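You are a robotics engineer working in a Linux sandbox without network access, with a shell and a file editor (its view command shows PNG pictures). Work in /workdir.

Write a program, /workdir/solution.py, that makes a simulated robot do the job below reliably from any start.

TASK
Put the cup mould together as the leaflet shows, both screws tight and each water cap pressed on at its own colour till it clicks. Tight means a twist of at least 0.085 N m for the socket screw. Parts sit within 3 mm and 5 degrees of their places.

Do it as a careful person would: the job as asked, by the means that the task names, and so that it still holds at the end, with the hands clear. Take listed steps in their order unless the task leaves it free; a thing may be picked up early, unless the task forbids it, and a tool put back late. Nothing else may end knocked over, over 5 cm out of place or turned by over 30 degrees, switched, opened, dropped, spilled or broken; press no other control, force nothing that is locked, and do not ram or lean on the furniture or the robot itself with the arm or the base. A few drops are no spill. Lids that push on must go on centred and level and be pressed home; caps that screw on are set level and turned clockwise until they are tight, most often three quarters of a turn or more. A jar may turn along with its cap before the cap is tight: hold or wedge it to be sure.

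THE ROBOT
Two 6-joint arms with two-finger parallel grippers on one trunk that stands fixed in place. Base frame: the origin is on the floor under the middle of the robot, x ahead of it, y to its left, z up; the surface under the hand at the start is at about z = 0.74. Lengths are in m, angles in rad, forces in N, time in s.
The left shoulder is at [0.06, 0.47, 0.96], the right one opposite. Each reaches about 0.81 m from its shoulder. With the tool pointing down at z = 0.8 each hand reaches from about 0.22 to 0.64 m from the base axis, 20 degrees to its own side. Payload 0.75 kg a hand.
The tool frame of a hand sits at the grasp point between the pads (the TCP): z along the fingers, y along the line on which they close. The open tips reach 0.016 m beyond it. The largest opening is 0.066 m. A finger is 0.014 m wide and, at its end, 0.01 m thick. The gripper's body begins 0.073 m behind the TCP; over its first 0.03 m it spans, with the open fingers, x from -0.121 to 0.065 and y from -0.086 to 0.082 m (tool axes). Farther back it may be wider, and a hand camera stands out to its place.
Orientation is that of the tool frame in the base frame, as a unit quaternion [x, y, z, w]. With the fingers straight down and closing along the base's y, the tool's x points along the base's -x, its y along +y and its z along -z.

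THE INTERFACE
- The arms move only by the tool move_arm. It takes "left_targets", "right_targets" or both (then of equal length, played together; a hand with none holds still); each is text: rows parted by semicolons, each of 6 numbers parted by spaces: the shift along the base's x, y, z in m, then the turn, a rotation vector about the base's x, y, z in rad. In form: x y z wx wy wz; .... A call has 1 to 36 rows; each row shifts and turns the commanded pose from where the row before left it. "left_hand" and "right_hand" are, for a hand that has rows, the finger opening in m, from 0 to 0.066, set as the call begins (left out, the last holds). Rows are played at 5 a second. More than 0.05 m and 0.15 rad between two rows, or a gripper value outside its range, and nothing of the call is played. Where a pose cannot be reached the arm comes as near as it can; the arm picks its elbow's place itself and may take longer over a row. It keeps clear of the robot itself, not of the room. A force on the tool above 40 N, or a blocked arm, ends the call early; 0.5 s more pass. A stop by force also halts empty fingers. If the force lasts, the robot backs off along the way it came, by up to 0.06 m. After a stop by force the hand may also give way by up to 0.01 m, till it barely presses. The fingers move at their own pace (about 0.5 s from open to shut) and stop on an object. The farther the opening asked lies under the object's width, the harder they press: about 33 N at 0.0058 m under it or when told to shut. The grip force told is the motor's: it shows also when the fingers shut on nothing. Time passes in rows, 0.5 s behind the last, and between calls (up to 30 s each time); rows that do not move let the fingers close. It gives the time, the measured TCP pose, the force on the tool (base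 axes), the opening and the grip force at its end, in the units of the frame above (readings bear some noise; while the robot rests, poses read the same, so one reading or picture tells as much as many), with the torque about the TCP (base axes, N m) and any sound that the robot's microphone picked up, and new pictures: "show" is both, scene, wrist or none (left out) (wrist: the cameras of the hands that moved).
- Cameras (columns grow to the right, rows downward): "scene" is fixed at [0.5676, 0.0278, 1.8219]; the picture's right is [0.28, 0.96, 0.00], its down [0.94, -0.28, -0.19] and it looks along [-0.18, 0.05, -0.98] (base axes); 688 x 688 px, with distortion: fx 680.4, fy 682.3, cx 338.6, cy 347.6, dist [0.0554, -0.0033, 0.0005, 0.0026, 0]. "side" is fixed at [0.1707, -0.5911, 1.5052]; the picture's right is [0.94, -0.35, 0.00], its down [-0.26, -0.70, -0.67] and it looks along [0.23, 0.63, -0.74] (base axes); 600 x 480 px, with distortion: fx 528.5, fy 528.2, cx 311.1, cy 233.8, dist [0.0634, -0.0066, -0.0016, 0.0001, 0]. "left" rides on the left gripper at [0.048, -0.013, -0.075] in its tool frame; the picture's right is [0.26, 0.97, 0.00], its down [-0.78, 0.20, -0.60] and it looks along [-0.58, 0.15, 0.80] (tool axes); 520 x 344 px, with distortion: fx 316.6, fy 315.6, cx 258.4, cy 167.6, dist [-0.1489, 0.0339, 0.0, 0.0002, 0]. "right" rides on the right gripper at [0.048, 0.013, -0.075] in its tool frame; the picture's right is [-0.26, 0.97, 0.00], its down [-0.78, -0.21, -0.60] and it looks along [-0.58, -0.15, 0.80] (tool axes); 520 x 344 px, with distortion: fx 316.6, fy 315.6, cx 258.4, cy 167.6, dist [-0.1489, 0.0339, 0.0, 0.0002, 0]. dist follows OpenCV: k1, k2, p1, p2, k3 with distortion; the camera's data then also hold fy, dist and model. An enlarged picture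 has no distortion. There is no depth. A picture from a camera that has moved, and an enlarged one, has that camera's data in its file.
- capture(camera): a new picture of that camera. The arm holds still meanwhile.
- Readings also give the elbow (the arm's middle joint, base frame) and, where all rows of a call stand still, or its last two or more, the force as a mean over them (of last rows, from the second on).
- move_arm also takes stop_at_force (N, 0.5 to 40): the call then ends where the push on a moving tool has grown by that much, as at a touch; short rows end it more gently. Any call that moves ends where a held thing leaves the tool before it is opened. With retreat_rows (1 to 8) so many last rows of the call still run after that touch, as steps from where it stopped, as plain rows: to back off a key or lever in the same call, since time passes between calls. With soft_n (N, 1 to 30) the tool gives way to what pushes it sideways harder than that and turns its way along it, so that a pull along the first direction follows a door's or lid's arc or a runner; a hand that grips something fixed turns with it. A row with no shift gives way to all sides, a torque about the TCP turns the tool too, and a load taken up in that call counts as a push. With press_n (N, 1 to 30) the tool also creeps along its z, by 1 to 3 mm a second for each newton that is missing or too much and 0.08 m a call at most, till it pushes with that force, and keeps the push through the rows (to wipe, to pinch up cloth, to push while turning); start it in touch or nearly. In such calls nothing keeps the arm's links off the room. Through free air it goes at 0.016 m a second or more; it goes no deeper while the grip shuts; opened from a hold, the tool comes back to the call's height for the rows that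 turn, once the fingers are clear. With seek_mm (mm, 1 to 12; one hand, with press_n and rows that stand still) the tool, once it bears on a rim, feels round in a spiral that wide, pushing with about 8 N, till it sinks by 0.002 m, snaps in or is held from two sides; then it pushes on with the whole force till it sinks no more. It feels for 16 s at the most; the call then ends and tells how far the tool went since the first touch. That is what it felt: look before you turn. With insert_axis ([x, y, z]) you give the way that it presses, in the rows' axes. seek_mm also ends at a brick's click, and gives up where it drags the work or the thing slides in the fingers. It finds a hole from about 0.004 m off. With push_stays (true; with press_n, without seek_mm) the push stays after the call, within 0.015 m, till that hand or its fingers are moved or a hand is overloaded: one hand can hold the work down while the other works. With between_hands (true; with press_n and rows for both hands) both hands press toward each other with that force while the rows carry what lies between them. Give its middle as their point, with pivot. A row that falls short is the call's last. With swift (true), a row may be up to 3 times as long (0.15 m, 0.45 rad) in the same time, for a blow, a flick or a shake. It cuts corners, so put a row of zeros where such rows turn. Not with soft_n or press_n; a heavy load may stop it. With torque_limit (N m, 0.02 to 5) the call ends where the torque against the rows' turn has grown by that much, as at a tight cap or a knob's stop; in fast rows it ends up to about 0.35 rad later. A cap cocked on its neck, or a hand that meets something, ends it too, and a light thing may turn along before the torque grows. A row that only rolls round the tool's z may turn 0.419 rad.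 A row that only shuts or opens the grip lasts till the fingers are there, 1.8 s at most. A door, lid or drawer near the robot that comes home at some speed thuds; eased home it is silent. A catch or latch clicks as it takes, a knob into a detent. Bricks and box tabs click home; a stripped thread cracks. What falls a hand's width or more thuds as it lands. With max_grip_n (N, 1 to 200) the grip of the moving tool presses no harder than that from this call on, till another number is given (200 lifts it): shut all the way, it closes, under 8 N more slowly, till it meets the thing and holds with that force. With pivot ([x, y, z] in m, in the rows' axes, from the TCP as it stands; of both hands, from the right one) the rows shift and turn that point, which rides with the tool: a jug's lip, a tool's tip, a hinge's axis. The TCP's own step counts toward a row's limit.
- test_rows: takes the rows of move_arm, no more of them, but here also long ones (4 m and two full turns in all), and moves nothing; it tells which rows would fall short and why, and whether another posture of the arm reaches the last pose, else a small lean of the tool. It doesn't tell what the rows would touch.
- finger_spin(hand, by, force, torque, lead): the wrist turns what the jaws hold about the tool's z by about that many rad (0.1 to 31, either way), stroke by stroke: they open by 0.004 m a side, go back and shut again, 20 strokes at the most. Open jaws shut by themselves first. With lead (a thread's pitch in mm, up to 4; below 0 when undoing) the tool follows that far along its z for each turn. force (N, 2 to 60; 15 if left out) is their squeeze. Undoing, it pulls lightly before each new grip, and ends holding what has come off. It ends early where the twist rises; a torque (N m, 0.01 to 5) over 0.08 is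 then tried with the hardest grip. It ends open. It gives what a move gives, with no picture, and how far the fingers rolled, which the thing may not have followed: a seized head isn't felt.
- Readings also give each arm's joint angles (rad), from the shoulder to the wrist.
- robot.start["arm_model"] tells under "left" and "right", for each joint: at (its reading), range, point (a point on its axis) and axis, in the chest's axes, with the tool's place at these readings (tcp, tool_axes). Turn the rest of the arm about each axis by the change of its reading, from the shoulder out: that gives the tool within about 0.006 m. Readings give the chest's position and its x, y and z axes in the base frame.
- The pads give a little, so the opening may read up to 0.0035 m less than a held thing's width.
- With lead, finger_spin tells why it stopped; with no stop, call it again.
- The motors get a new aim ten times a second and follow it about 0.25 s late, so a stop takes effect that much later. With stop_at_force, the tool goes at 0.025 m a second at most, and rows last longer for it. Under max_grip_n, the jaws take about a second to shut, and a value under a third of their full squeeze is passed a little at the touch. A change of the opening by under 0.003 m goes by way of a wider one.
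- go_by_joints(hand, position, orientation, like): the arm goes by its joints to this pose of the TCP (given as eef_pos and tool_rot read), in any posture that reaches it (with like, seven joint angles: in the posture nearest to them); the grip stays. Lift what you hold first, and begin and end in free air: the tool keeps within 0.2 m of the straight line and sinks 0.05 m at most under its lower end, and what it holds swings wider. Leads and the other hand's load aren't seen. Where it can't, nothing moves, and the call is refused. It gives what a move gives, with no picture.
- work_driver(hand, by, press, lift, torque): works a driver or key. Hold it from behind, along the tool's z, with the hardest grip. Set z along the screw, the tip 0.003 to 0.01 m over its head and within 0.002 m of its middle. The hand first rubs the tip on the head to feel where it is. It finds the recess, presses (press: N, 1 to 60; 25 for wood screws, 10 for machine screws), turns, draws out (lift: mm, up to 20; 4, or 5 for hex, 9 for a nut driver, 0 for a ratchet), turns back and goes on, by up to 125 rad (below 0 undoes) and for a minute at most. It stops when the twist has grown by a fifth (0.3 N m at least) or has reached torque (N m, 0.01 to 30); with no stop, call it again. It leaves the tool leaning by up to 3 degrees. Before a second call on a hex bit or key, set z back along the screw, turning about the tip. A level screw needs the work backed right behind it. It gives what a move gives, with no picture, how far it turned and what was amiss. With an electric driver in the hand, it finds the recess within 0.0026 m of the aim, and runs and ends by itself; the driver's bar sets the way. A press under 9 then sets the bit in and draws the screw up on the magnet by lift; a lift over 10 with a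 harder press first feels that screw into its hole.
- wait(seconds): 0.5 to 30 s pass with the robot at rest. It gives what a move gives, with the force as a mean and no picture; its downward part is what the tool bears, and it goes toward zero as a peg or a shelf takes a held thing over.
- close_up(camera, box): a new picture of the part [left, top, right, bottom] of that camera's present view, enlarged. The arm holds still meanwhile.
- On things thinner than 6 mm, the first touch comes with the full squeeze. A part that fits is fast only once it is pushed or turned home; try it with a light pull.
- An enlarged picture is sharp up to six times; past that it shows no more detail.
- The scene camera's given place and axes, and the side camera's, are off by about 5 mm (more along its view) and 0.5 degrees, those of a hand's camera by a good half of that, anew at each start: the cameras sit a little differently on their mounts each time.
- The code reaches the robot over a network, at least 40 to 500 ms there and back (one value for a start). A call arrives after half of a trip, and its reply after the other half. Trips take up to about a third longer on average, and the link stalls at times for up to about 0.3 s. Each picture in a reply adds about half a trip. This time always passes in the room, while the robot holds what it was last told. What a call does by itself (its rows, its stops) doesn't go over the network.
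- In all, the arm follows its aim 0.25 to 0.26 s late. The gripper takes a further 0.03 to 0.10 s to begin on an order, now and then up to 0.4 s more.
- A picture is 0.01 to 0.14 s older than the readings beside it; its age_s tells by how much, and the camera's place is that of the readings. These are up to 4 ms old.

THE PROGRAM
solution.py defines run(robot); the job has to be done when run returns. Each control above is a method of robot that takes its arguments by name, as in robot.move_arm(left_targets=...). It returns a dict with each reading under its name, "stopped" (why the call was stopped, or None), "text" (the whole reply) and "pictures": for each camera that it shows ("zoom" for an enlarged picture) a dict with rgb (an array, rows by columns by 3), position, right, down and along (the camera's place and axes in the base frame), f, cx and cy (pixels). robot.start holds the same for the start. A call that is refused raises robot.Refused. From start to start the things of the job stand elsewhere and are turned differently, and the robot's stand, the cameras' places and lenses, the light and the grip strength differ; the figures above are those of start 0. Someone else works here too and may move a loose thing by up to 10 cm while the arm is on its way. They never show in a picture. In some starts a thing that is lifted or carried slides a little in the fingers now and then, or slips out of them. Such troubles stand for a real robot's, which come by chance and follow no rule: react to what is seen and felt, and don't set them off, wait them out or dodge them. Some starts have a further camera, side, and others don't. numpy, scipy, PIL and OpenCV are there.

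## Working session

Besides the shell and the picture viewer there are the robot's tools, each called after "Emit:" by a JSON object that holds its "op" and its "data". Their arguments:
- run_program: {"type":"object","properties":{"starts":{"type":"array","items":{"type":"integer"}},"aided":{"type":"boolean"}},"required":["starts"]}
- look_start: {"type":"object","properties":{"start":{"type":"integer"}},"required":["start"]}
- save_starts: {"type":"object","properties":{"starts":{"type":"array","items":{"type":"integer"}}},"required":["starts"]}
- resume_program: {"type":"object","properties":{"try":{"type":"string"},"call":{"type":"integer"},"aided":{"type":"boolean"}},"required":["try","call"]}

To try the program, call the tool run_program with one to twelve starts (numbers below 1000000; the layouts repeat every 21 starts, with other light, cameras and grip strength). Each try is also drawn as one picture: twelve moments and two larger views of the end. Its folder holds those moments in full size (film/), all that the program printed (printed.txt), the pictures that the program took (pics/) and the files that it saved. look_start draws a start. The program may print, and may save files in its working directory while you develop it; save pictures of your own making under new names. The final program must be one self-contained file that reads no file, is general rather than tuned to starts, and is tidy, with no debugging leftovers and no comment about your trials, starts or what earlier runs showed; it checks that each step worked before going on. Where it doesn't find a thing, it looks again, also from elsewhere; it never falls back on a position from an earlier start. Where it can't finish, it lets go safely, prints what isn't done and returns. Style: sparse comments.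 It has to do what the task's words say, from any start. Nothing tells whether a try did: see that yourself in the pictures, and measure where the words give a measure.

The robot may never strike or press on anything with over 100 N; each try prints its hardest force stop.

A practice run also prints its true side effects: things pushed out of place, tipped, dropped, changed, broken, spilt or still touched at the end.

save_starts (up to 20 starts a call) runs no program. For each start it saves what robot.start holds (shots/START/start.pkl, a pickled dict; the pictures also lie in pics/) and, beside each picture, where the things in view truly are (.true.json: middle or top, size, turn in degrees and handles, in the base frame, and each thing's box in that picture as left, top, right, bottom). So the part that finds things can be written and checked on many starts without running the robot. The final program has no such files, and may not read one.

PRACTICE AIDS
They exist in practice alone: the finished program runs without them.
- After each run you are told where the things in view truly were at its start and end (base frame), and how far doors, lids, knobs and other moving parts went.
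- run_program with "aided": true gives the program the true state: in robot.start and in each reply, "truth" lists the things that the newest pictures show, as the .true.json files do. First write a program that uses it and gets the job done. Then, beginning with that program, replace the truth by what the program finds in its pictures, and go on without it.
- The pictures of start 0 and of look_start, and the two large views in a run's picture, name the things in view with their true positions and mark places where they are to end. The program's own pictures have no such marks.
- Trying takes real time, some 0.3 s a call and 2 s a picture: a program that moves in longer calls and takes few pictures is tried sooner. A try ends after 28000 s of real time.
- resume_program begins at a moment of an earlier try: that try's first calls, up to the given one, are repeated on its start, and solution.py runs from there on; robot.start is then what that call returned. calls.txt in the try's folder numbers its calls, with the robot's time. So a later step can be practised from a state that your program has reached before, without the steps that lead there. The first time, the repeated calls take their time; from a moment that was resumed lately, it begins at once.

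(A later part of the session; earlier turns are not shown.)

```bash
cd /workdir; cat src/order.py; cat dev/L dev/sheet.py
```

```text
# In the leaflet's order: the part, its places (mm, the mould's axes), the height of its foot there,
# and the height at which it meets a rim on the way down.
Step = namedtuple("Step", "kind places foot rim")
STEPS = [Step("core", [(30, 0), (-30, 0)], 12, 32),
         Step("ring", [(30, 0), (-30, 0)], 32, 54),
         Step("pillar", [(72, 0), (-72, 0)], 12, 32),
         Step("stripper", [(0, 0)], 32, 82),
         Step("cavity", [(0, 0)], 42, 82),
         Step("insert", [(30, 0), (-30, 0)], 42, 70),
         Step("runner", [(0, 0)], 70, 82),
         Step("screw", [(57, 17), (-57, -17)], 70, 84),
         Step("bush", [(0, 0)], 70.5, 84),
         Step("collar", [(0, 0)], 84, 96),
         Step("red cap", [(112, -36)], 12, 28),
         Step("blue cap", [(-112, -36)], 12, 28)]
STAGE = {step.kind: k for k, step in enumerate(STEPS)}
SCREW_HOME = 0.066
DETOUR = 30
Move = namedtuple("Move", "thing plan goal final")


class Planner:
    """Chooses the next move: a part into the mould, or to a handier spot on the table."""

    def __init__(self, world, arms):
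        self.world, self.arms, self.times = world, arms, {}
        feet = np.vstack([apply(t.T, s.skin) for t in world.things if t.kind != "leaflet" for s in t.solids])
        self.table = ConvexHull(feet[:, :2]).equations

    def waiting(self, kind=None):
        return [t for t in self.world.things if t.loose and not t.placed and kind in (None, t.kind)]

    def goals(self, kind):
        """The places for this kind that are still empty."""
        step, side = STEPS[STAGE[kind]], (self.world.red_side if "cap" in kind else 1, 1)
        goals = [self.world.one("base").T @ pose(p=np.r_[np.multiply(place, side), step.foot] * MM) for place in step.places]
        filled = [t.T[:2, 3] for t in self.world.things if t.placed and t.kind == kind]
        return [G for G in goals if all(np.linalg.norm(p - G[:2, 3]) > 0.01 for p in filled)]

    def foreseen(self, stage, *but):
        """The bodies as they will stand when that step begins."""
        stay = [t.body for t in self.world.things if t not in but and (t.placed or STAGE.get(t.kind, stage) >= stage)]
        return stay + [(SHAPES[step.kind], G) for step in STEPS[:stage] for G in self.goals(step.kind)]

    def stances(self, bodies, kind, T, taking):
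        room = Room(bodies)
        return [Stances(room, arm, kind, T, taking) for arm in self.arms]

    def take_cost(self, thing, bodies):
        return min(s.least() for s in self.stances(bodies, thing.kind, thing.T, True))

    def time_for(self, thing, stage):
        """The step at which the part is best picked up: the growing mould may bar the way to it later."""
        if thing not in self.times:
            own = STAGE[thing.kind]
            costs = {own: self.take_cost(thing, self.foreseen(own, thing))}
            if costs[own] > DETOUR:
                for k in range(own - 1, stage - 1, -1):
                    costs[k] = DETOUR + self.take_cost(thing, self.foreseen(k, thing))
            self.times[thing] = min(costs, key=costs.get)
            log("   time for", thing.kind, {k: round(c) if c < 1e9 else c for k, c in costs.items()}) if len(costs) > 1 else 0  #D
        return self.times[thing]

    def direct(self, thing, goal, bodies):
        """The best plan to carry the part to its goal, and the cost of doing so directly or by a detour."""
        takes, puts = self.stances(bodies, thing.kind, thing.T, True), self.stances(bodies, thing.kind, goal, False)
        plan = NO_PLAN
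        for pair in zip(takes, puts):
            plan = carry(*pair, plan)
        if plan.cost < DETOUR:
            return plan, plan.cost
        return plan, min(plan.cost, DETOUR + min(s.least() for s in takes) + 1.5 * min(s.least() for s in puts))

    def spots(self, kind, bodies, arms):
        """Free places on the table, those first that are roomy and handy for these arms."""
        points = np.array([(x, y, TABLE) for x in np.arange(*AREA[:, 0], 0.02) for y in np.arange(*AREA[:, 1], 0.02)])
        yaws = np.radians(np.arange(0, 180, 30)) if kind in PLATES else [0]
        poses = np.array([upright(yaw, p) for p in points for yaw in yaws])
        skin = SHAPES[kind][0].skin
        P = apply_each(poses, skin[::1 + len(skin) // 60])
        on_table = (P[..., :2] @ self.table[:, :2].T + self.table[:, 2]).max((1, 2)) < 0
        poses, clear = poses[on_table], gap(P[on_table], bodies, 0.08).min(1)
        costs = ((0.08 - clear) / 0.025) ** 2
        for arm in arms:
            d = (poses[:, :3, 3] - SHOULDER[arm.side]) * (1, 1, 0)
            costs += ((np.linalg.norm(d, axis=1) - 0.54) / 0.09) ** 2
            if kind in PLATES:
                costs += 2 * (1 - ((d * poses[:, :3, 0]).sum(1) ** 2 / (d * d).sum(1)))
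        out = []
        for T in poses[np.argsort(costs)][clear[np.argsort(costs)] > 0.012]:
            if all(np.linalg.norm((T - U)[:3, 3]) > 0.035 or abs(wrap(yaw_of(T) - yaw_of(U))) > 0.6 for U in out):
                out.append(T)
                if len(out) == 12:
                    break
        return out

    def detour(self, thing, goal):
        """The best move to a spot from which the part can be taken to its goal when its time comes."""
        kind, best, least = thing.kind, None, np.inf
        now, then = self.world.bodies(thing), self.foreseen(STAGE[kind], thing)
        room, later = Room(now), Room(then)
        for takes, puts in product(self.stances(now, kind, thing.T, True), self.stances(then, kind, goal, False)):
            bound = takes.least() + 1.5 * puts.least()
            for spot in self.spots(kind, now, (takes.arm, puts.arm)) if bound < least else ():
                if bound + 4 < least:
                    plan = carry(takes, Stances(room, takes.arm, kind, spot, False))
                    if plan.cost < least:
                        cost = plan.cost + carry(Stances(later, puts.arm, kind, spot, True), puts).cost
                        if cost < least:
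                            best, least = Move(thing, plan, spot, False), cost
        return best

    def aside(self, thing):
        moves = (self.detour(thing, goal) for goal in self.goals(thing.kind))
        return next((move for move in moves if move), None)

    def next_move(self, stage):
        kind = STEPS[stage].kind
        for thing in self.waiting():
            if thing.kind != kind and self.time_for(thing, stage) <= stage:
                self.times[thing] = STAGE[thing.kind]
                move = self.aside(thing)
                if move:
                    return move
        things, goals, options = self.waiting(kind), self.goals(kind), []
        for (i, thing), (j, goal) in product(enumerate(things), enumerate(goals)):
            plan, cost = self.direct(thing, goal, self.world.bodies(thing))
            then = 0
            if cost < np.inf and len(things) == len(goals) == 2:
                then = self.direct(things[1 - i], goals[1 - j], [*self.world.bodies(*things), (thing.solids, goal)])[1]
            options.append((cost + min(then, 500), cost, Move(thing, plan, goal, True)))
        for _, cost, move in sorted(options, key=first):
            detour = self.detour(move.thing, move.goal) if cost < move.plan.cost else None
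            if detour or move.plan.cost < np.inf:
                return detour or move
        for thing, other in product(things, self.waiting()):
            if 0 < np.linalg.norm(other.middle - thing.middle) < 0.15:
                move = self.take_cost(thing, self.world.bodies(thing, other)) < np.inf and self.aside(other)
                if move:
                    return move
        raise Trouble(f"no way to reach the {kind}" if things else f"the {kind} is not in sight")

    def refuge(self, arm):
        """A stance and a spot for setting down what the hand holds."""
        kind, bodies = arm.load.kind, self.world.bodies(arm.load)
        room, h = Room(bodies), next(h for h, hold in enumerate(HOLDS[kind]) if hold is arm.hold)
        found = [(Stances(room, arm, kind, spot, False).best(h), spot) for spot in self.spots(kind, bodies, [arm])]
        found = [(stance.cost + 0.3 * k, stance, spot) for k, (stance, spot) in enumerate(found) if stance.cost < np.inf]
        if not found:
            raise Trouble(f"no room to set the {kind} down")
        return min(found, key=first)[1:]

    def strokes(self, screw):
        """The arm, hold and falling headings that give the longest stroke with a good bite on the screw's head."""
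        room, best = Room(self.world.bodies(screw)), (np.inf,)
        yaws = np.radians(np.arange(360, -360, -7.5))
        frames = np.array([upright(yaw, [*screw.T[:2, 3], TABLE + SCREW_HOME]) for yaw in yaws])
        for arm, hold in product(self.arms, HOLDS["head"]):
            tools = frames @ hold.tool
            strains = strain(arm, np.array([tools, raised(tools, 0.025)])).max(0)
            fit = strains < 3
            if fit.any():
                P = hand_points(arm.side, hold.openings[0], 14)
                fit[fit] = room.gap(apply_each(tools[fit], P[P[:, 2] < 0])).min(1) > 0.005
            for n in (24, 20, 16, 13, 10, 8, 6):
                for i in np.flatnonzero(np.convolve(fit, np.ones(n + 1), "valid") > n):
                    cost = hold.cost + 40 / n + strains[i:i + n + 1].mean()
                    best = min(best, (cost, arm, hold, yaws[i:i + n + 1]), key=first)
        if best[0] == np.inf:
            raise Trouble("no way to turn the screw")
        return best[1:]
#!/bin/bash
f=runs/$1/log.txt; [ -f $f ] || f=runs/$1/printed.txt
grep -v "TEXT [a-z]* joints allow a turn about the tool's z of: [^|]*$" $f | sed "s/[a-z]* joints allow a turn about the tool's z of: [^|]*//; s/  */ /g"
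import sys,cv2,numpy as np,glob
# sheet.py cols scale run:picindex ...   (picindex = pN of the log)
cols,scale=int(sys.argv[1]),float(sys.argv[2])
ims=[]
for a in sys.argv[3:]:
    if ':' in a: run,a=a.split(':')
    fs=sorted((f for f in glob.glob(f'runs/{run}/pics/*.png') if '/000_' not in f),key=lambda f:int(f.split('/')[-1].split('_')[0]))
    im=cv2.imread(fs[int(a)-1]); H,W=int(344*scale),int(520*scale)
    k=min(H/im.shape[0],W/im.shape[1]); im=cv2.resize(im,None,fx=k,fy=k,interpolation=cv2.INTER_AREA if k<1 else cv2.INTER_CUBIC)[:H,:W]; im=np.pad(im,((0,H-im.shape[0]),(0,W-im.shape[1]),(0,0)))
    cv2.putText(im,run[4:]+' '+a,(4,16),0,.55,(0,255,255),2); ims.append(im)
while len(ims)%cols: ims.append(ims[0]*0)
cv2.imwrite('my/z.png',np.vstack([np.hstack(ims[i:i+cols]) for i in range(0,len(ims),cols)]))
```

```bash
cd /workdir; dev/L 013_start6 | cut -c1-220 | head -330
```

```text
[13 p11 15s 199r] missing []
[23 p16 83s 258r] locate 915 0.82 [ 9.7 1.6 -1. 19. -16.9 13.4] 40.0
[23 p16 83s 259r] locate 941 0.87 [-0.3 1.7 -0.2 0.5 3.1 2. ] 3.4
[23 p16 83s 260r] locate 1008 0.82 [-0.9 -1.3 -1.3 1.6 1.6 2.7] 2.9
[23 p16 83s 262r] locate 1004 0.78 [ 0.6 -0.7 2.1 -0.8 0.7 1.9] 2.7
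[23 p16 83s 263r] locate 780 0.89 [0.7 1. 1. 3.3 2.7 0.1] 2.2
[34 p21 125s 308r] locate 1058 0.88 [ 9.7 -0.2 0.5 -18.2 -6.2 30.8] 40.0
[34 p21 125s 308r] locate 1233 0.83 [-0.2 0.7 -1.3 -1.1 3.2 4.2] 3.4
[34 p21 125s 309r] locate 965 0.84 [-0.4 0.5 0.6 0.7 -1.4 1.8] 2.5
[34 p21 125s 310r] locate 1102 0.79 [-0.6 0.3 0.9 0.7 2.1 1.2] 3.4
[34 p21 125s 311r] locate 218 0.64 [ 1. -0.9 1.1 0.2 -2.5 -3.3] 2.7
[34 p21 125s 321r] core right 22.0 [array([0.004, 0.785, 0.044, 0.055, 0.025, 0. ]), array([5.403, 0.916, 0.044, 0.055, 0.03 , 0. ])] [ 0.5091 -0.0971 0.74 ] [0.4678 0.0513 0.752 ] True
[36 p22 154s 332r] locate 450 0.69 [ 0. 0.5 0.4 -1.4 -3.3 2.3] 4.1
[36 p22 154s 332r] seen core 0.57 [-0.1 -0.3 -0. ]
[38 p23 157s 334r] locate 438 0.73 [-0. 0.1 0.3 0.4 -2.6 1.1] 3.9
[38 p23 157s 335r] seen core 0.58 [-0.1 -0.1 -0. ]
[43 p23 164s 337r] at grasp 4 [-0.9 0.2 0.2 8. -8.3 -3.5]
[44 p23 165s 339r] gripped 0.0291 21.1 [ 0.7 0.3 -0.1 8.1 -15.9 -2.6]
[45 p23 168s 342r] lifted 0.0291 [1.6, 0.9, -6.9]
[46 p24 168s 343r] in hand 0.83 [ 1.54 -0.08 -0.04] [0.03 0.58 0. ]
[48 p25 172s 346r] in hand 0.85 [ 1.5 -0.07 -0.03] [ 0.04 0.6 -0. ]
[48 p25 172s 346r] locate 255 0.98 [ 0.4 0.2 -0.2 0.5 1.3 -1.2] 3.4
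[50 p26 174s 348r] in hand 0.85 [ 1.48 -0.07 -0. ] [ 0.04 0.6 -0. ]
[50 p26 174s 348r] locate 257 0.98 [ 0.4 0.3 0.6 1.8 -0.9 -0.1] 1.6
[50 p26 174s 348r] hover [-0.97 0.15 24.18 0.03 0.29 0.06]
[52 p26 176s 351r] ready [ 1.76 -0.41 26.34 -0.09 -0.22 -0.01]
[53 p26 178s 352r] touch [ 1.72 -0.16 20.84 -0.04 -0.45 -0.01] [1.3, 1.3, 0.6]
[54 p26 182s 354r] rubbed [-2.43 -0.17 10.29 -0.11 0.76 0.15] [3.5, 5.9, 2.4]
[55 p26 183s 356r] down [-0.29 0.38 0.95 0.11 0.19 -0.13] [-7.4, -10.5, 2.2]
[56 p26 185s 357r] pressed 6 [ 1.31 0.05 0.34 0.05 -0.21 -0.2 ] [-4.5, -5.7, 7.6]
[60 p27 189s 361r] locate 317 0.96 [-0.6 0. -0.9 -1.9 1.3 0.8] 2.8
[60 p27 189s 361r] placed 0.81 [ 0.3 0.2 -0.3 -4. 2.8 0. ]
[61 p27 192s 365r] core right 36.0 [array([1.708, 1.308, 0.044, 0.055, 0.025, 0. ]), array([5.598, 0.916, 0.044, 0.055, 0.064, 0. ])] [ 0.4277 -0.3363 0.74 ] [0.4678 0.1113 0.752 ] True
[63 p28 200s 373r] locate 916 0.63 [-0.6 0.4 1. -0.4 -5. 2.4] 4.4
[63 p28 200s 374r] seen core 0.62 [ 0.1 -1.2 -0. ]
[65 p29 202s 377r] locate 894 0.61 [-0.7 -1.4 0.4 0.3 -3.7 0.8] 4.0
[65 p29 202s 377r] seen core 0.63 [ 0.3 0.6 -0. ]
[67 p29 206s 379r] at grasp 1 [ 0.3 0.1 0.4 -20.6 1.3 -2.3]
[68 p29 207s 380r] gripped 0.0292 21.3 [ 1.2 0.6 0.4 -17.4 -1.3 -4.4]
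[69 p29 211s 383r] lifted 0.0292 [0.9, -0.1, -6.6]
[70 p30 211s 383r] in hand 0.85 [ 0.76 0.08 -0.54] [ 0.26 -1.35 0. ]
[72 p31 217s 388r] in hand 0.84 [ 0.55 0.11 -0.67] [ 0.34 -1.06 0. ]
[72 p31 217s 388r] locate 174 0.96 [ 0.4 -0. -0.6 -0.2 0.9 0.1] 3.1
[74 p32 219s 391r] in hand 0.85 [ 0.55 0.14 -0.63] [ 0.36 -1.15 0. ]
[74 p32 219s 391r] locate 305 0.92 [ 0.3 0.5 1.6 3.8 -1.7 -0.3] 2.4
[74 p32 219s 391r] hover [ 0.03 -1.59 24.98 0.09 0.21 -0.19]
[76 p32 221s 393r] ready [-0.78 1.3 20.48 0.31 0.24 0.84]
[77 p32 222s 394r] touch [ 1.7 -0.1 21.38 0.22 -0.52 -0.26] [-0.8, -1.5, 0.1]
[78 p32 226s 397r] rubbed [-1.98 -0.61 10.26 0.05 0.49 -0.53] [5.2, 8.1, 1.3]
[79 p32 228s 398r] down [-0.62 -0.42 0.03 0. 0.04 -0.37] [-6.8, -10.0, 0.9]
[80 p32 229s 400r] pressed 6 [ 0.77 0.4 0.57 0.19 -0.11 -0.32] [-7.9, -11.7, 4.4]
[84 p33 233s 404r] locate 362 0.83 [-0.2 -0.1 -0.6 -1. 0.7 0.6] 2.9
[84 p33 233s 404r] placed 0.84 [ 0.2 -0. -0.2 -5. 3.2 0. ]
[85 p33 236s 411r] ring right 22.0 [array([1.321, 1.177, 0.052, 0.055, 0.025, 0. ]), array([5.456, 0.916, 0.052, 0.055, 0.044, 0. ])] [ 0.4868 -0.1966 0.74 ] [0.4678 0.0513 0.772 ] True
[87 p34 246s 417r] locate 834 0.67 [-0.3 0.7 0.6 -0.3 -1.6 2.3] 3.8
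[87 p34 246s 417r] seen ring 0.74 [ 0. -0.8 -0. ]
[89 p35 248s 420r] locate 826 0.69 [ 0.2 -0.5 0.9 1.5 1.9 2.6] 3.7
[89 p35 248s 420r] seen ring 0.7 [-0.3 -0.2 -0. ]
[94 p35 255s 423r] at grasp 4 [-2.1 -1. -1.6 -2.7 -0.9 -2.8]
[95 p35 256s 424r] gripped 0.0361 21.0 [-1. -0.3 -0.6 -0.6 -1.5 -5. ]
[96 p35 260s 427r] TEXT | heard: thud | stopped in row 15 (right hand): the held thing left the tool; the commanded pose is now the measured one
[96 p35 260s 427r] TROUBLE the right arm was stopped: stopped in row 15 (right hand): the held thing left the tool; the commanded pose is now the measured one
[109 p45 269s 443r] still there stripper 0.82 [ 0. -0.]
[109 p45 269s 443r] still there cavity 0.79 [-0. -0.]
[109 p45 269s 444r] still there runner 0.76 [0. 0.]
[109 p45 269s 444r] still there pillar 0.72 [0. 0.]
[109 p45 269s 444r] still there pillar 0.71 [-0. 0.]
[109 p45 269s 444r] still there ring 0.87 [-0. 0.]
[109 p45 269s 444r] still there collar 0.86 [-0. 0.]
[109 p45 269s 444r] still there bush 0.76 [0. 0.]
[109 p45 269s 444r] still there insert 0.74 [-0. 0.]
[109 p45 269s 445r] still there blue cap 0.73 [0. 0.]
[109 p45 269s 445r] still there red cap 0.73 [ 0. -0.]
[109 p45 269s 445r] still there insert 0.72 [ 0. -0.]
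[109 p45 269s 445r] still there screw 0.75 [0. 0.]
[109 p45 269s 445r] still there screw 0.74 [0.1 0.1]
[109 p45 269s 454r] missing []
[109 p45 269s 458r] ring left 29.0 [array([ 1.954, -0.393, 0.052, 0.055, 0.036, 0. ]), array([ 5.565, -0.132, 0.052, 0.055, 0.044, 0. ])] [ 0.5568 -0.006 0.74 ] [0.4678 0.1113 0.772 ] True
[112 p46 294s 468r] locate 324 0.85 [-0. -0.4 0.3 1.7 5. 0.7] 4.6
[112 p46 294s 468r] seen ring 0.72 [-0.1 0.2 -0. ]
[114 p47 297s 472r] locate 388 0.8 [ 0.5 0.7 0.1 0.6 5.5 -1.9] 4.1
[114 p47 297s 472r] seen ring 0.67 [-0.3 -0.4 -0. ]
[116 p47 300s 474r] at grasp 1 [ 0.8 0.7 0.6 -12. -5.6 0.7]
[117 p47 302s 474r] gripped 0.0365 21.1 [ 0.9 1.3 -0.7 -10. -10.3 -3.8]
[118 p47 305s 477r] lifted 0.0365 [6.8, -6.6, -2.7]
[119 p48 305s 478r] in hand 0.76 [ 0.8 0.15 -0.18] [ 0.03 0.65 -0. ]
[121 p49 309s 482r] in hand 0.87 [ 0.84 0.17 -0.29] [ 0.1 0.64 -0. ]
[121 p49 309s 482r] locate 320 0.91 [ 0. -0.5 0.4 2.1 -0.4 -1.4] 3.5
[123 p50 311s 484r] in hand 0.81 [ 1.57 0.12 -0.48] [0. 0.47 0. ]
[123 p50 311s 484r] locate 340 0.9 [-0. 0.3 -0.1 -0. 0.4 -0.1] 1.9
[123 p50 311s 484r] hover [ 1.68 0.48 27.08 0.26 -0.24 0.15]
[125 p50 313s 485r] ready [ 0.44 0.61 25.32 0.25 0.1 0.2 ]
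[126 p50 314s 486r] touch [ 0.47 0.37 21.12 0.02 0.15 0.6 ] [0.3, -1.1, 2.2]
[127 p50 318s 489r] rubbed [-2.91 2.32 13. 0.28 0.86 1.1 ] [0.1, 1.9, 0.9]
[128 p50 320s 491r] down [ 1.11 -1.03 -0.45 -0.32 -0.17 0.25] [-0.1, -0.7, 4.8]
[129 p50 321s 492r] pressed 6 [ 1.42 -1.35 -0.29 -0.3 -0.26 0.02] [-1.2, 1.2, 8.4]
[133 p51 326s 495r] locate 426 0.86 [ 0.4 0.7 0.2 -2.2 -0.5 -1.2] 2.8
[133 p51 326s 495r] placed 0.83 [ 0.6 -0.5 -0.3 1.2 -0.4 -0. ]
[134 p51 329s 497r] ring right 22.0 [array([1.314, 1.177, 0.052, 0.055, 0.025, 0. ]), array([5.457, 0.916, 0.052, 0.055, 0.044, 0. ])] [ 0.4953 -0.2078 0.74 ] [0.4678 0.0513 0.772 ] True
[137 p52 345s 505r] locate 747 0.63 [-0.3 -0.2 0.3 -0.9 -0.4 -0.5] 3.8
[137 p52 345s 505r] seen ring 0.75 [ 0.1 0. -0. ]
[139 p53 347s 507r] locate 750 0.66 [-0.3 0.4 0.6 1.6 2.8 1.2] 3.7
[139 p53 347s 507r] seen ring 0.7 [ 0.1 -0.7 -0. ]
[142 p53 352s 510r] at grasp 2 [ -0.8 0.4 0.6 -1.4 -12.3 -5.8]
[143 p53 353s 512r] gripped 0.0369 21.5 [-1. 0.5 0.3 -1.2 -9.7 -6.9]
[144 p53 357s 514r] lifted 0.0369 [0.0, 0.6, -4.9]
[145 p54 357s 515r] in hand 0.86 [ 0.59 -0.06 -0.4 ] [ 0.17 -0.15 0. ]
[147 p55 361s 519r] in hand 0.87 [ 0.12 -0.02 -0.59] [ 0.15 -0.16 -0. ]
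[147 p55 361s 519r] locate 471 0.81 [ 0.3 -0.1 0.3 0.4 -0.8 -0.4] 2.9
[149 p56 363s 521r] in hand 0.81 [ 0.09 -0.03 -0.59] [ 0.1 -0.11 -0. ]
[149 p56 363s 521r] locate 411 0.87 [ 0.2 0.1 0.1 1.3 -0.6 -0.2] 2.0
[149 p56 363s 521r] hover [-1.65 -1.13 26.31 -0.28 -0.2 -0.04]
[151 p56 366s 523r] ready [-0.16 -0.37 23.28 -0.13 -0.77 0.13]
[152 p56 367s 523r] touch [-2.42 0.21 20.75 0.15 0.56 -0.23] [-7.6, -10.0, 0.3]
[153 p56 371s 526r] rubbed [-0.37 0.27 15.2 0.17 0.39 -0.28] [2.1, 3.0, 0.9]
[154 p56 373s 527r] down [-1.28 -0.15 -1.18 0.01 0.51 -0.22] [-4.7, -6.2, 4.2]
[155 p56 374s 528r] pressed 6 [-0.05 -0.14 -0.74 0.01 0.16 -0.22] [1.3, 2.6, 9.8]
[159 p57 378s 532r] locate 466 0.81 [ 0.5 0.1 0.4 0.9 1.7 -1.2] 2.9
[159 p57 378s 532r] placed 0.76 [-0.1 -0. -0.4 -1.5 -0.5 0. ]
[160 p57 382s 539r] pillar left 15.0 [array([ 0.035, -0.524, 0.026, 0.055, 0.032, 0. ]), array([ 0.083, -1.048, 0.026, 0.055, 0.064, 0. ])] [0.6049 0.1809 0.744 ] [0.4677 0.0093 0.752 ] True
[163 p58 402s 548r] locate 251 0.91 [-0.7 0.2 -1.3 3.1 -1.8 0.6] 4.0
[163 p58 402s 548r] seen pillar 0.51 [ 0.6 -0.2 -0. ]
[165 p59 405s 550r] locate 207 0.84 [ 0.7 0.3 0. 1.5 -0.3 2.4] 3.8
[165 p59 405s 550r] seen pillar 0.56 [-0.9 0. -0. ]
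[170 p59 411s 553r] at grasp 4 [-1. 0.2 -0.6 -3.9 5.3 -3.3]
[171 p59 412s 554r] gripped 0.0113 20.8 [-1. 0.1 -1.7 -3.9 5.3 -3.3]
[172 p59 415s 555r] TEXT | stopped in row 11 (left hand): the held thing left the tool; the commanded pose is now the measured one
[172 p59 415s 555r] TROUBLE the left arm was stopped: stopped in row 11 (left hand): the held thing left the tool; the commanded pose is now the measured one
[185 p69 425s 569r] still there stripper 0.82 [ 0. -0.]
[185 p69 425s 569r] still there cavity 0.79 [-0. -0.]
[185 p69 425s 569r] still there runner 0.77 [0. 0.]
[185 p69 425s 570r] still there pillar 0.72 [-0. 0.]
[185 p69 425s 570r] still there collar 0.86 [-0. 0.]
[185 p69 425s 570r] still there bush 0.76 [0. 0.]
[185 p69 425s 570r] still there insert 0.74 [-0. 0.]
[185 p69 425s 570r] still there blue cap 0.73 [0. 0.]
[185 p69 425s 570r] still there red cap 0.73 [ 0. -0.]
[185 p69 425s 570r] still there insert 0.72 [ 0. -0.]
[185 p69 425s 570r] still there screw 0.75 [0. 0.]
[185 p69 425s 570r] still there screw 0.74 [0.1 0. ]
[185 p69 425s 571r] missing []
[185 p69 425s 575r] pillar left 15.0 [array([ 0.018, -0.524, 0.026, 0.055, 0.032, 0. ]), array([ 0.052, -0.655, 0.026, 0.055, 0.064, 0. ])] [0.604 0.1816 0.744 ] [0.4678 0.1533 0.752 ] True
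[187 p70 441s 581r] locate 233 0.9 [-0. -0.4 0. 1.5 -3. 0.7] 3.9
[187 p70 441s 581r] seen pillar 0.52 [-0.3 0.4 -0. ]
[189 p71 443s 583r] locate 208 0.85 [-0.2 -0.1 -0.8 -0.5 -2.1 0.3] 3.8
[189 p71 443s 583r] seen pillar 0.54 [ 1. -0.2 -0. ]
[194 p71 450s 587r] at grasp 4 [ 0.3 -0.9 -0.6 -0.8 5.1 1.4]
[195 p71 451s 587r] gripped 0.0107 20.4 [ 0.2 -0.7 -0.6 7.7 1.7 -0.4]
[196 p71 454s 589r] lifted 0.0107 [0.7, -0.3, -3.0]
[197 p72 454s 590r] in hand 0.69 [ 0.31 0.02 -0.49] [-0.07 -1.08 -0. ]
[199 p73 457s 592r] in hand 0.75 [ 0.33 0.02 -0.56] [-0.1 -1.15 -0. ]
[199 p73 457s 592r] locate 492 0.78 [-0.1 -0.1 0.3 -3.9 -4. 1.2] 2.9
[201 p74 460s 594r] in hand 0.82 [ 0.33 0.02 -0.55] [-0.09 -1.2 -0. ]
[201 p74 460s 594r] locate 375 0.71 [ 0.1 0.2 -0.1 -1. -3.9 -1.2] 2.1
[201 p74 460s 594r] hover [-1.76 -0.16 24.41 -0.18 0.19 0.18]
[203 p74 462s 595r] ready [ 1.97 -0.07 23.95 -0.03 -0.83 -0.5 ]
[204 p74 464s 596r] touch [-0.64 0.02 18.73 0.08 -0.08 0.12] [-5.7, 3.8, 2.5]
[205 p74 467s 599r] rubbed [-0.02 0.38 15.7 0.18 0.09 0.06] [-2.0, 0.3, 1.1]
[206 p74 469s 600r] down [ 0.67 -0.17 0.33 0.13 0. -0.31] [1.4, -0.6, 1.9]
[207 p74 471s 601r] pressed 6 [ 0.59 0.51 -0.12 0.06 -0.05 -0.25] [1.2, -1.4, 9.4]
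[211 p75 475s 605r] locate 408 0.76 [-0.2 0.9 -0.8 0.9 0.4 1. ] 2.8
[211 p75 475s 605r] placed 0.91 [-0.1 0.1 -0.7 -3.7 -1.9 0. ]
[212 p75 478s 608r] pillar left 15.0 [array([ 0.824, -0.524, 0.026, 0.055, 0.032, 0. ]), array([ 0.344, -1.048, 0.026, 0.055, 0.064, 0. ])] [0.6049 0.136 0.744 ] [0.4677 0.0093 0.752 ] True
[214 p76 482s 611r] locate 246 0.93 [-0.8 0.2 -1. 3.1 -2. 0.3] 3.8
[214 p76 482s 612r] seen pillar 0.46 [ 0.4 -0.1 0. ]
[216 p77 484s 615r] locate 222 0.93 [ 0. -0.2 0.1 -0.2 0.2 0.1] 3.6
[216 p77 484s 615r] seen pillar 0.55 [-0.2 0.2 0. ]
[221 p77 491s 618r] at grasp 4 [ 0.5 -0.4 1.6 0.1 -1. 3.1]
[222 p77 492s 618r] gripped 0.0115 20.7 [ 1.8 -0.8 4.6 0.7 -3.8 2.7]
[223 p77 495s 620r] lifted 0.0115 [4.8, -2.4, -3.8]
[224 p78 495s 621r] in hand 0.8 [ 0.6 -0.01 0.36] [-0.1 -0.36 -0. ]
[226 p79 499s 624r] in hand 0.83 [ 0.52 -0.02 0.42] [-0.13 -0.24 0. ]
[226 p79 499s 624r] locate 187 0.98 [ 0. -0.2 -0.1 0.1 -0.8 0.4] 2.9
[228 p80 501s 627r] in hand 0.85 [ 0.56 -0.01 0.38] [-0.14 -0.2 0. ]
[228 p80 501s 627r] locate 260 0.89 [-0. -0.1 0.8 -0.9 0.1 0.4] 2.3
[228 p80 501s 627r] hover [ 0.54 2.14 26.46 0.01 0.09 0.12]
[230 p80 503s 629r] ready [ 1.53 0.76 25.29 -0.43 -0.28 -0.53]
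[231 p80 505s 630r] touch [-0.27 0.46 18.5 -0.07 -0.14 0.3 ] [2.6, -2.9, 1.2]
[232 p80 509s 633r] rubbed [-1.06 -0.29 13.29 -0.24 0. 0.32] [-1.5, 1.9, 1.4]
[233 p80 510s 635r] down [-0.34 0.3 1.08 0.03 -0.21 -0.3 ] [-5.1, 4.9, 4.2]
[234 p80 512s 635r] down [ 0.71 0.36 1.61 0.03 -0.12 0.06] [-1.2, 1.2, 1.6]
[235 p80 513s 637r] pressed 6 [ 0.94 0.5 0.32 0.11 -0.28 -0.02] [2.4, -2.9, 6.2]
[239 p81 517s 640r] locate 285 0.92 [-0.4 0.2 -0.9 1. 2.2 0.4] 3.1
[239 p81 517s 640r] placed 0.88 [ 0.1 0.1 0.3 -0.9 1.8 -0. ]
[240 p81 520s 643r] stripper left 0.0 [array([1.322, 0.864, 0.066, 0.055, 0.038, 0. ]), array([ 4.194, -1.571, 0.066, 0.055, 0.06 , 0. ])] [0.3706 0.3721 0.74 ] [0.4678 0.0813 0.772 ] True
[242 p82 526s 647r] locate 282 0.85 [-0.3 1.2 0.5 -1.8 11.2 1.9] 3.8
[242 p82 526s 647r] seen stripper 0.81 [ 0.6 -0.9 -0. ]
[244 p83 529s 649r] locate 335 0.42 [ 0.6 0.3 -1.6 5.7 -5.3 7.8] 3.7
[244 p83 529s 649r] seen stripper 0.15 [0.4 2.7 0. ]
[244 p83 529s 649r] TROUBLE the stripper is not where it was
[257 p93 539s 664r] still there stripper 0.0 [-1.1 0.9]
[257 p93 539s 664r] still there cavity 0.79 [-0. -0.]
[257 p93 539s 664r] still there runner 0.76 [ 0. -0.]
[257 p93 539s 665r] still there collar 0.86 [-0. 0.]
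[257 p93 539s 665r] still there bush 0.76 [-0. 0.]
[257 p93 539s 665r] still there insert 0.74 [-0. 0.]
[257 p93 539s 665r] still there blue cap 0.73 [0. 0.]
[257 p93 539s 665r] still there red cap 0.73 [-0. -0.]
[257 p93 539s 665r] still there insert 0.72 [ 0. -0.]
[257 p93 539s 665r] still there screw 0.76 [-0. 0.]
[257 p93 539s 666r] still there screw 0.74 [0.1 0.1]
[257 p93 539s 668r] missing []
[257 p93 539s 669r] stripper left 0.0 [array([1.526, 0.844, 0.066, 0.055, 0.025, 0. ]), array([ 4.194, -1.571, 0.066, 0.055, 0.06 , 0. ])] [0.3354 0.4227 0.74 ] [0.4678 0.0813 0.772 ] True
[259 p94 554s 674r] locate 208 0.96 [-0.2 0.7 1.9 -3.6 12.3 2.4] 3.8
[259 p94 554s 674r] seen stripper 0.81 [ 0.3 -0.9 -0. ]
[261 p95 556s 676r] locate 264 0.85 [ 0.8 -0.7 1.7 -5.3 6. 6.6] 3.7
[261 p95 556s 676r] seen stripper 0.81 [-0.8 0. -0. ]
[263 p95 559s 678r] at grasp 1 [-1.2 -0.2 0.5 -3.9 1. -7.9]
[264 p95 561s 679r] gripped 0.0514 21.0 [-1.1 0.3 0.5 -3.9 1. -5.9]
[265 p95 565s 681r] lifted 0.0514 [0.4, -0.7, -5.9]
[266 p96 565s 682r] in hand 0.95 [0.49 0.05 0.31] [-0.03 -0.11 0.3 ]
[268 p97 571s 686r] in hand 0.81 [0.54 0.07 0.07] [-0.02 -0.15 0.31]
[268 p97 571s 687r] locate 256 0.84 [-1. -0.5 -0.6 -3.7 -2.9 -1. ] 2.8
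[270 p98 573s 688r] in hand 0.83 [0.47 0.09 0.03] [-0.01 -0.2 0.29]
[270 p98 573s 689r] locate 268 0.83 [ 0.1 -0.1 0.8 -2.8 -2.5 0. ] 1.6
[270 p98 573s 689r] hover [ 0.17 0.12 56.35 0.03 -0.16 0.12]
[272 p98 575s 690r] ready [-0.38 -0.34 55.18 -0.11 -0.02 0.12]
[273 p98 577s 691r] touch [ 0.16 0.25 51.1 0.13 -0.26 0.12] [0.4, -0.5, 1.2]
[274 p98 580s 695r] rubbed [-1.83 -2.4 38.2 -0.49 0.59 -0.15] [0.8, -2.7, -0.8]
[275 p98 583s 698r] down [-0.3 -1.09 17.8 -0.14 0.17 0.09] [-1.3, 1.7, 1.2]
[276 p98 585s 700r] down [ 0.59 -0.13 1.48 0.13 -0.11 -0.04] [1.1, -1.7, -0.3]
[277 p98 586s 700r] down [ 0.28 -0.43 0.11 -0.08 0.1 -0.03] [-9.5, 8.6, -0.1]
[278 p98 587s 702r] pressed 6 [ 0.02 0.89 -0.19 0.09 -0.06 0.08] [3.5, -3.2, 6.4]
[282 p99 592s 706r] locate 656 0.76 [-0.5 -0.2 -1.3 -0.4 1.5 -0.7] 2.9
[282 p99 592s 706r] placed 0.94 [ 0.3 -0.1 -0.3 -0.2 1.5 0.6]
[283 p99 595s 708r] cavity left 0.0 [array([ 0.636, -1.5 , 0.066, 0.055, 0.025, 0. ]), array([ 0.287, -1.571, 0.066, 0.055, 0.05 , 0. ])] [0.4928 0.4096 0.74 ] [0.4678 0.0813 0.782 ] True
[285 p100 600s 712r] locate 539 0.91 [-0.5 -0.5 -0.5 1.2 -2.6 -1.3] 3.8
[285 p100 600s 712r] seen cavity 0.82 [0.4 0.1 0. ]
[287 p101 603s 715r] locate 395 0.94 [ 0.4 -0.1 0.2 -0.8 -1.9 1. ] 3.6
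[287 p101 603s 716r] seen cavity 0.8 [-0.3 0.2 -0. ]
[292 p101 609s 719r] at grasp 4 [ -1.1 0.7 -0.9 0.4 -16.8 6.1]
[293 p101 611s 719r] gripped 0.0518 21.0 [ -1.5 -0. -1. -2.4 -12.3 -6.3]
[294 p101 614s 722r] lifted 0.0518 [1.5, 0.5, -9.5]
[295 p102 614s 723r] in hand 0.97 [ 0.52 -0.03 -0.08] [-0.24 0.05 -0.05]
[297 p103 619s 726r] in hand 0.97 [ 0.49 -0.08 -0.06] [-0.39 0.05 -0.06]
[297 p103 619s 727r] locate 232 0.84 [-1.2 -0.4 -0.5 -1.9 -1.5 -2.8] 2.8
[297 p103 619s 727r] top 0.89 [0.06 0.02]
[299 p104 620s 728r] in hand 0.97 [ 0.48 -0.11 -0.04] [-0.48 0.05 -0.06]
[299 p104 620s 729r] locate 232 0.81 [ 1.2 1.3 -0.3 -0.2 -1.9 3.5] 1.8
[299 p104 620s 729r] top 0.87 [ 0.08 -0.08]
[299 p104 620s 729r] hover [-0.32 1.25 45.7 -0.1 0.08 -0.03]
[301 p104 623s 732r] ready [-0.65 -0.74 44.32 -0.83 -0. -0.09]
[302 p104 625s 733r] touch [-0.27 2.73 42.28 0.13 -0.17 0.36] [6.9, -6.3, -4.7]
[303 p104 628s 737r] rubbed [-3.31 -0.71 38.83 -0.4 0.68 0.32] [6.8, -8.1, -2.4]
[304 p105 628s 738r] in hand 0.97 [ 0.34 -0.13 0.01] [-0.49 0.41 0.03]
[304 p105 628s 738r] locate 243 0.74 [-0.8 -1. 0. -2.9 1.5 -0.7] 2.3
[304 p105 628s 738r] top 0.85 [0.11 0.44]
[304 p105 628s 738r] stuck at [-2.36 -1.6 38.9 -0.49 0.93 0.37]
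[305 p105 633s 742r] rubbed [ 0.45 0.65 41.79 -0.04 0.32 0.28] [0.7, -0.7, -4.3]
[306 p106 633s 743r] in hand 0.97 [ 0.33 -0.13 0.01] [-0.5 0.44 0.04]
[306 p106 633s 743r] locate 231 0.79 [ 0.5 0.6 -0.1 -0.9 -1. 0.5] 1.5
[306 p106 633s 743r] top 0.82 [0.02 0.37]
[306 p106 633s 743r] stuck at [-0.05 1.09 41.77 0. 0.38 0.3 ]
[307 p106 637s 747r] rubbed [-2.25 -1.95 40.36 -0.61 0.99 0.59] [-1.5, 2.0, -4.5]
[309 p107 638s 750r] in hand 0.97 [ 0.4 -0.13 -0. ] [-0.48 0.24 -0.01]
[309 p107 638s 750r] locate 232 0.81 [ 0.4 -0. -0.1 -0.9 -1.4 -1.1] 1.7
[309 p107 638s 750r] top 0.84 [-0.02 0.45]
[309 p107 638s 750r] hover [ 0.56 0.63 42.61 -0.09 0.16 0.13]
[311 p107 641s 752r] ready [ 3.72 3.48 52.07 0.31 -0.32 0.43]
[312 p107 643s 753r] touch [ 0.76 1.62 40.32 -0.06 -0.26 -0.27] [5.3, -5.6, -4.6]
[313 p107 647s 756r] rubbed [-3.42 -2.02 36.88 -0.84 0.66 -0.18] [-8.9, 8.0, -5.4]
[314 p107 649s 758r] down [-1.22 0.78 13.77 -0.29 0.27 -0.21] [1.0, -0.8, -0.3]
[315 p107 651s 760r] down [-0.32 0.37 -0.02 -0.09 0.15 -0.18] [-1.6, 2.0, 6.0]
[316 p107 652s 762r] pressed 6 [-0.32 0.37 -0.02 -0.09 0.15 -0.18] [-7.1, 7.6, 9.2]
[320 p108 656s 766r] locate 430 0.77 [-0.2 0.6 -0.5 0.6 1.5 1.2] 2.8
[320 p108 656s 766r] placed 0.9 [ 0.3 0.5 0.1 -0.6 1.3 -2.2]
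[321 p108 660s 773r] insert left 0.0 [array([ 0.001, -0.786, 0.032, 0.055, 0.038, 0. ]), array([ 8.83 , -0.655, 0.032, 0.055, 0.05 , 0. ])] [0.3772 0.1777 0.74 ] [0.4678 0.1113 0.782 ] True
[323 p109 668s 778r] locate 560 0.8 [-0.2 -0.7 0. 0.6 -1.2 -0.8] 3.6
[323 p109 668s 778r] seen insert 0.69 [ 0.1 0.4 -0. ]
[325 p110 670s 780r] locate 391 0.74 [ 0.5 0.4 -0.1 0.1 -0.3 -1.2] 3.5
[325 p110 670s 780r] seen insert 0.58 [-0.4 -0.4 -0. ]
[327 p110 674s 782r] at grasp 1 [ 0.2 -0.1 -0.6 0.2 -6.2 -0.6]
[328 p110 675s 783r] gripped 0.017 20.7 [ -0.7 0.2 -1. -0. -3.2 -12.6]
[329 p110 678s 785r] lifted 0.017 [0.7, -0.4, -5.8]
[330 p111 678s 786r] in hand 0.83 [ 0.42 -0.01 -0.13] [-0.05 -0.12 0. ]
[332 p112 681s 788r] in hand 0.78 [ 0.34 -0.02 -0.06] [-0.11 -0.03 -0. ]
[332 p112 681s 788r] locate 500 0.88 [ 0. 0.1 -1.2 3. -2.1 0.6] 2.7
[332 p112 681s 788r] top 0.99 [0.08 0.02]
[334 p113 683s 791r] in hand 0.73 [ 0.37 -0.03 -0.04] [-0.15 -0.09 -0. ]
[334 p113 683s 791r] locate 509 0.87 [-0.6 -0.5 -0.1 0.7 -0. -1.1] 1.7
[334 p113 683s 791r] top 0.97 [0.13 0.06]
[334 p113 683s 791r] hover [ 0.43 -1.52 35.54 0.08 0.04 -0.05]
[336 p113 686s 793r] ready [ 1.6 -0.04 33.03 0.16 -0.25 0.04]
[337 p113 687s 793r] touch [-0.38 -0.28 26.71 -0.03 0.22 -0.02] [3.1, -2.4, 0.7]
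[338 p113 691s 798r] rubbed [-4.86 0.47 19.51 -0.12 1.43 -0.48] [-3.5, 3.2, -0.6]
[339 p113 693s 801r] down [-0.76 -0.63 -0.02 -0.15 0.39 -0.31] [1.0, 0.0, 3.7]
[340 p113 694s 803r] pressed 6 [-0.05 -0.23 -1.66 -0.05 0.21 0.16] [2.3, -2.7, 5.7]
[344 p114 698s 806r] locate 522 0.94 [ 0.3 0.5 0.1 -0.9 -1.6 4. ] 2.8
[344 p114 698s 806r] top 0.99 [0.12 0.07]
[344 p114 698s 806r] placed 0.74 [ -0.3 0.1 2.7 -9.1 -10.5 0. ]
[345 p114 701s 807r] insert left 8.0 [array([ 0.001, -1.179, 0.032, 0.055, 0.025, 0. ]), array([ 8.831, -0.786, 0.032, 0.055, 0.05 , 0. ])] [ 0.3083 -0.0635 0.74 ] [0.4678 0.0513 0.782 ] True
[347 p115 706s 810r] locate 237 0.79 [-0.2 -0.8 1.5 -2.2 0.8 -2.4] 3.7
[347 p115 706s 810r] seen insert 0.63 [ 0. 1. -0.]
[349 p116 708s 812r] locate 234 0.8 [-0.7 0.5 -0.1 -1.2 2.1 -9. ] 3.6
[349 p116 708s 812r] seen insert 0.64 [ 0.5 -0.5 -0. ]
[354 p116 715s 815r] at grasp 4 [ 0.2 -0.9 1. 0.9 -3. -0.7]
[355 p116 716s 815r] gripped 0.0166 21.5 [ 0.5 -0.7 1. 2.6 -6.7 1.6]
[356 p116 719s 817r] lifted 0.0166 [-0.6, -0.8, -5.0]
[357 p117 719s 818r] in hand 0.78 [ 0.88 -0.07 -0.05] [-0.12 -0.52 -0. ]
[359 p118 723s 821r] in hand 0.75 [ 0.88 -0.13 -0. ] [-0.22 -0.52 -0. ]
[359 p118 723s 822r] locate 376 0.86 [-0.2 -0.7 -0.4 1.5 -1.9 1.3] 2.8
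[359 p118 723s 822r] top 0.96 [0.19 0.13]
[361 p119 725s 824r] in hand 0.7 [ 0.86 -0.19 0.03] [-0.32 -0.52 -0. ]
[361 p119 725s 824r] locate 370 0.89 [-0.1 0. 0.2 1.5 0.4 0.6] 1.9
[361 p119 725s 824r] top 0.97 [0.23 0.16]
[361 p119 725s 824r] hover [-0.61 -1.75 29.46 -0.36 0.31 -0.13]
[363 p119 728s 827r] ready [-3.02 -0.04 28.1 0.03 0.76 -0.21]
[364 p119 729s 828r] touch [-1.65 -0.1 26.47 -0.01 0.25 0.01] [7.8, -7.3, -1.5]
[365 p119 733s 832r] rubbed [-1.41 -0.55 26.16 -0.12 -0.04 -0.08] [3.2, -4.0, -1.8]
[366 p120 733s 833r] in hand 0.64 [ 2.11 -0.26 0.44] [-0.36 -2.84 -0.01]
[366 p120 733s 833r] locate 375 0.91 [ 0.7 0.2 -0.2 1.2 1.2 1. ] 2.2
[366 p120 733s 833r] top 0.97 [0.21 0.17]
[366 p120 733s 833r] stuck at [ 0.1 0.04 26.3 -0.15 -2.3 0.02]
[367 p120 737s 836r] rubbed [-0.63 0.5 26.23 -0.05 -2.13 0.11] [0.7, -0.5, -2.3]
[368 p121 737s 837r] in hand 0.63 [ 2.48 -0.31 0.29] [-0.45 -3.35 -0.01]
[368 p121 737s 837r] locate 379 0.91 [-0.1 -0.4 0.5 -0.6 -0.2 0.3] 1.2
[368 p121 737s 837r] top 0.98 [0.2 0.18]
[368 p121 737s 837r] stuck at [ 0.02 0.16 26.4 -0.17 -2.69 0.1 ]
[369 p121 742s 840r] rubbed [-0.34 -0.27 26.93 -0.26 -2.63 -0.1 ] [0.1, -0.1, -1.3]
[371 p122 743s 842r] in hand 0.68 [ 3.08 -0.3 0.05] [-0.52 -4.09 -0.02]
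[371 p122 743s 842r] locate 382 0.91 [-0.3 0. -0.4 2.6 1.2 -0.9] 2.1
[371 p122 743s 842r] top 0.96 [0.2 0.22]
[371 p122 743s 842r] hover [-0.5 0.12 36.22 -0.17 -0.8 0.1 ]
[373 p122 745s 844r] ready [ 3.83 0.56 35.26 -0.05 -1.32 -0.2 ]
[374 p122 747s 845r] touch [-0.69 1.13 27.99 0.09 0.22 -0.15] [-9.2, 9.4, -1.8]
[375 p122 751s 850r] rubbed [-2.08 -0.01 21.97 0.09 0.79 -0.15] [3.3, -3.5, 0.0]
[376 p122 753s 852r] down [-2.08 -0.07 3.16 0.04 0.37 0.1 ] [-1.9, 1.5, 1.3]
[377 p122 754s 854r] down [-1.8 0.13 0.89 -0.17 0.37 0.09] [-8.8, 8.9, -0.6]
[378 p122 756s 855r] pressed 6 [ 0.31 0.09 -0.16 -0.18 -0.09 0.09] [-6.3, 5.8, 1.2]
[382 p123 760s 860r] locate 443 0.9 [-0.2 -0.6 0.1 0.2 -3.2 -0.4] 2.9
```

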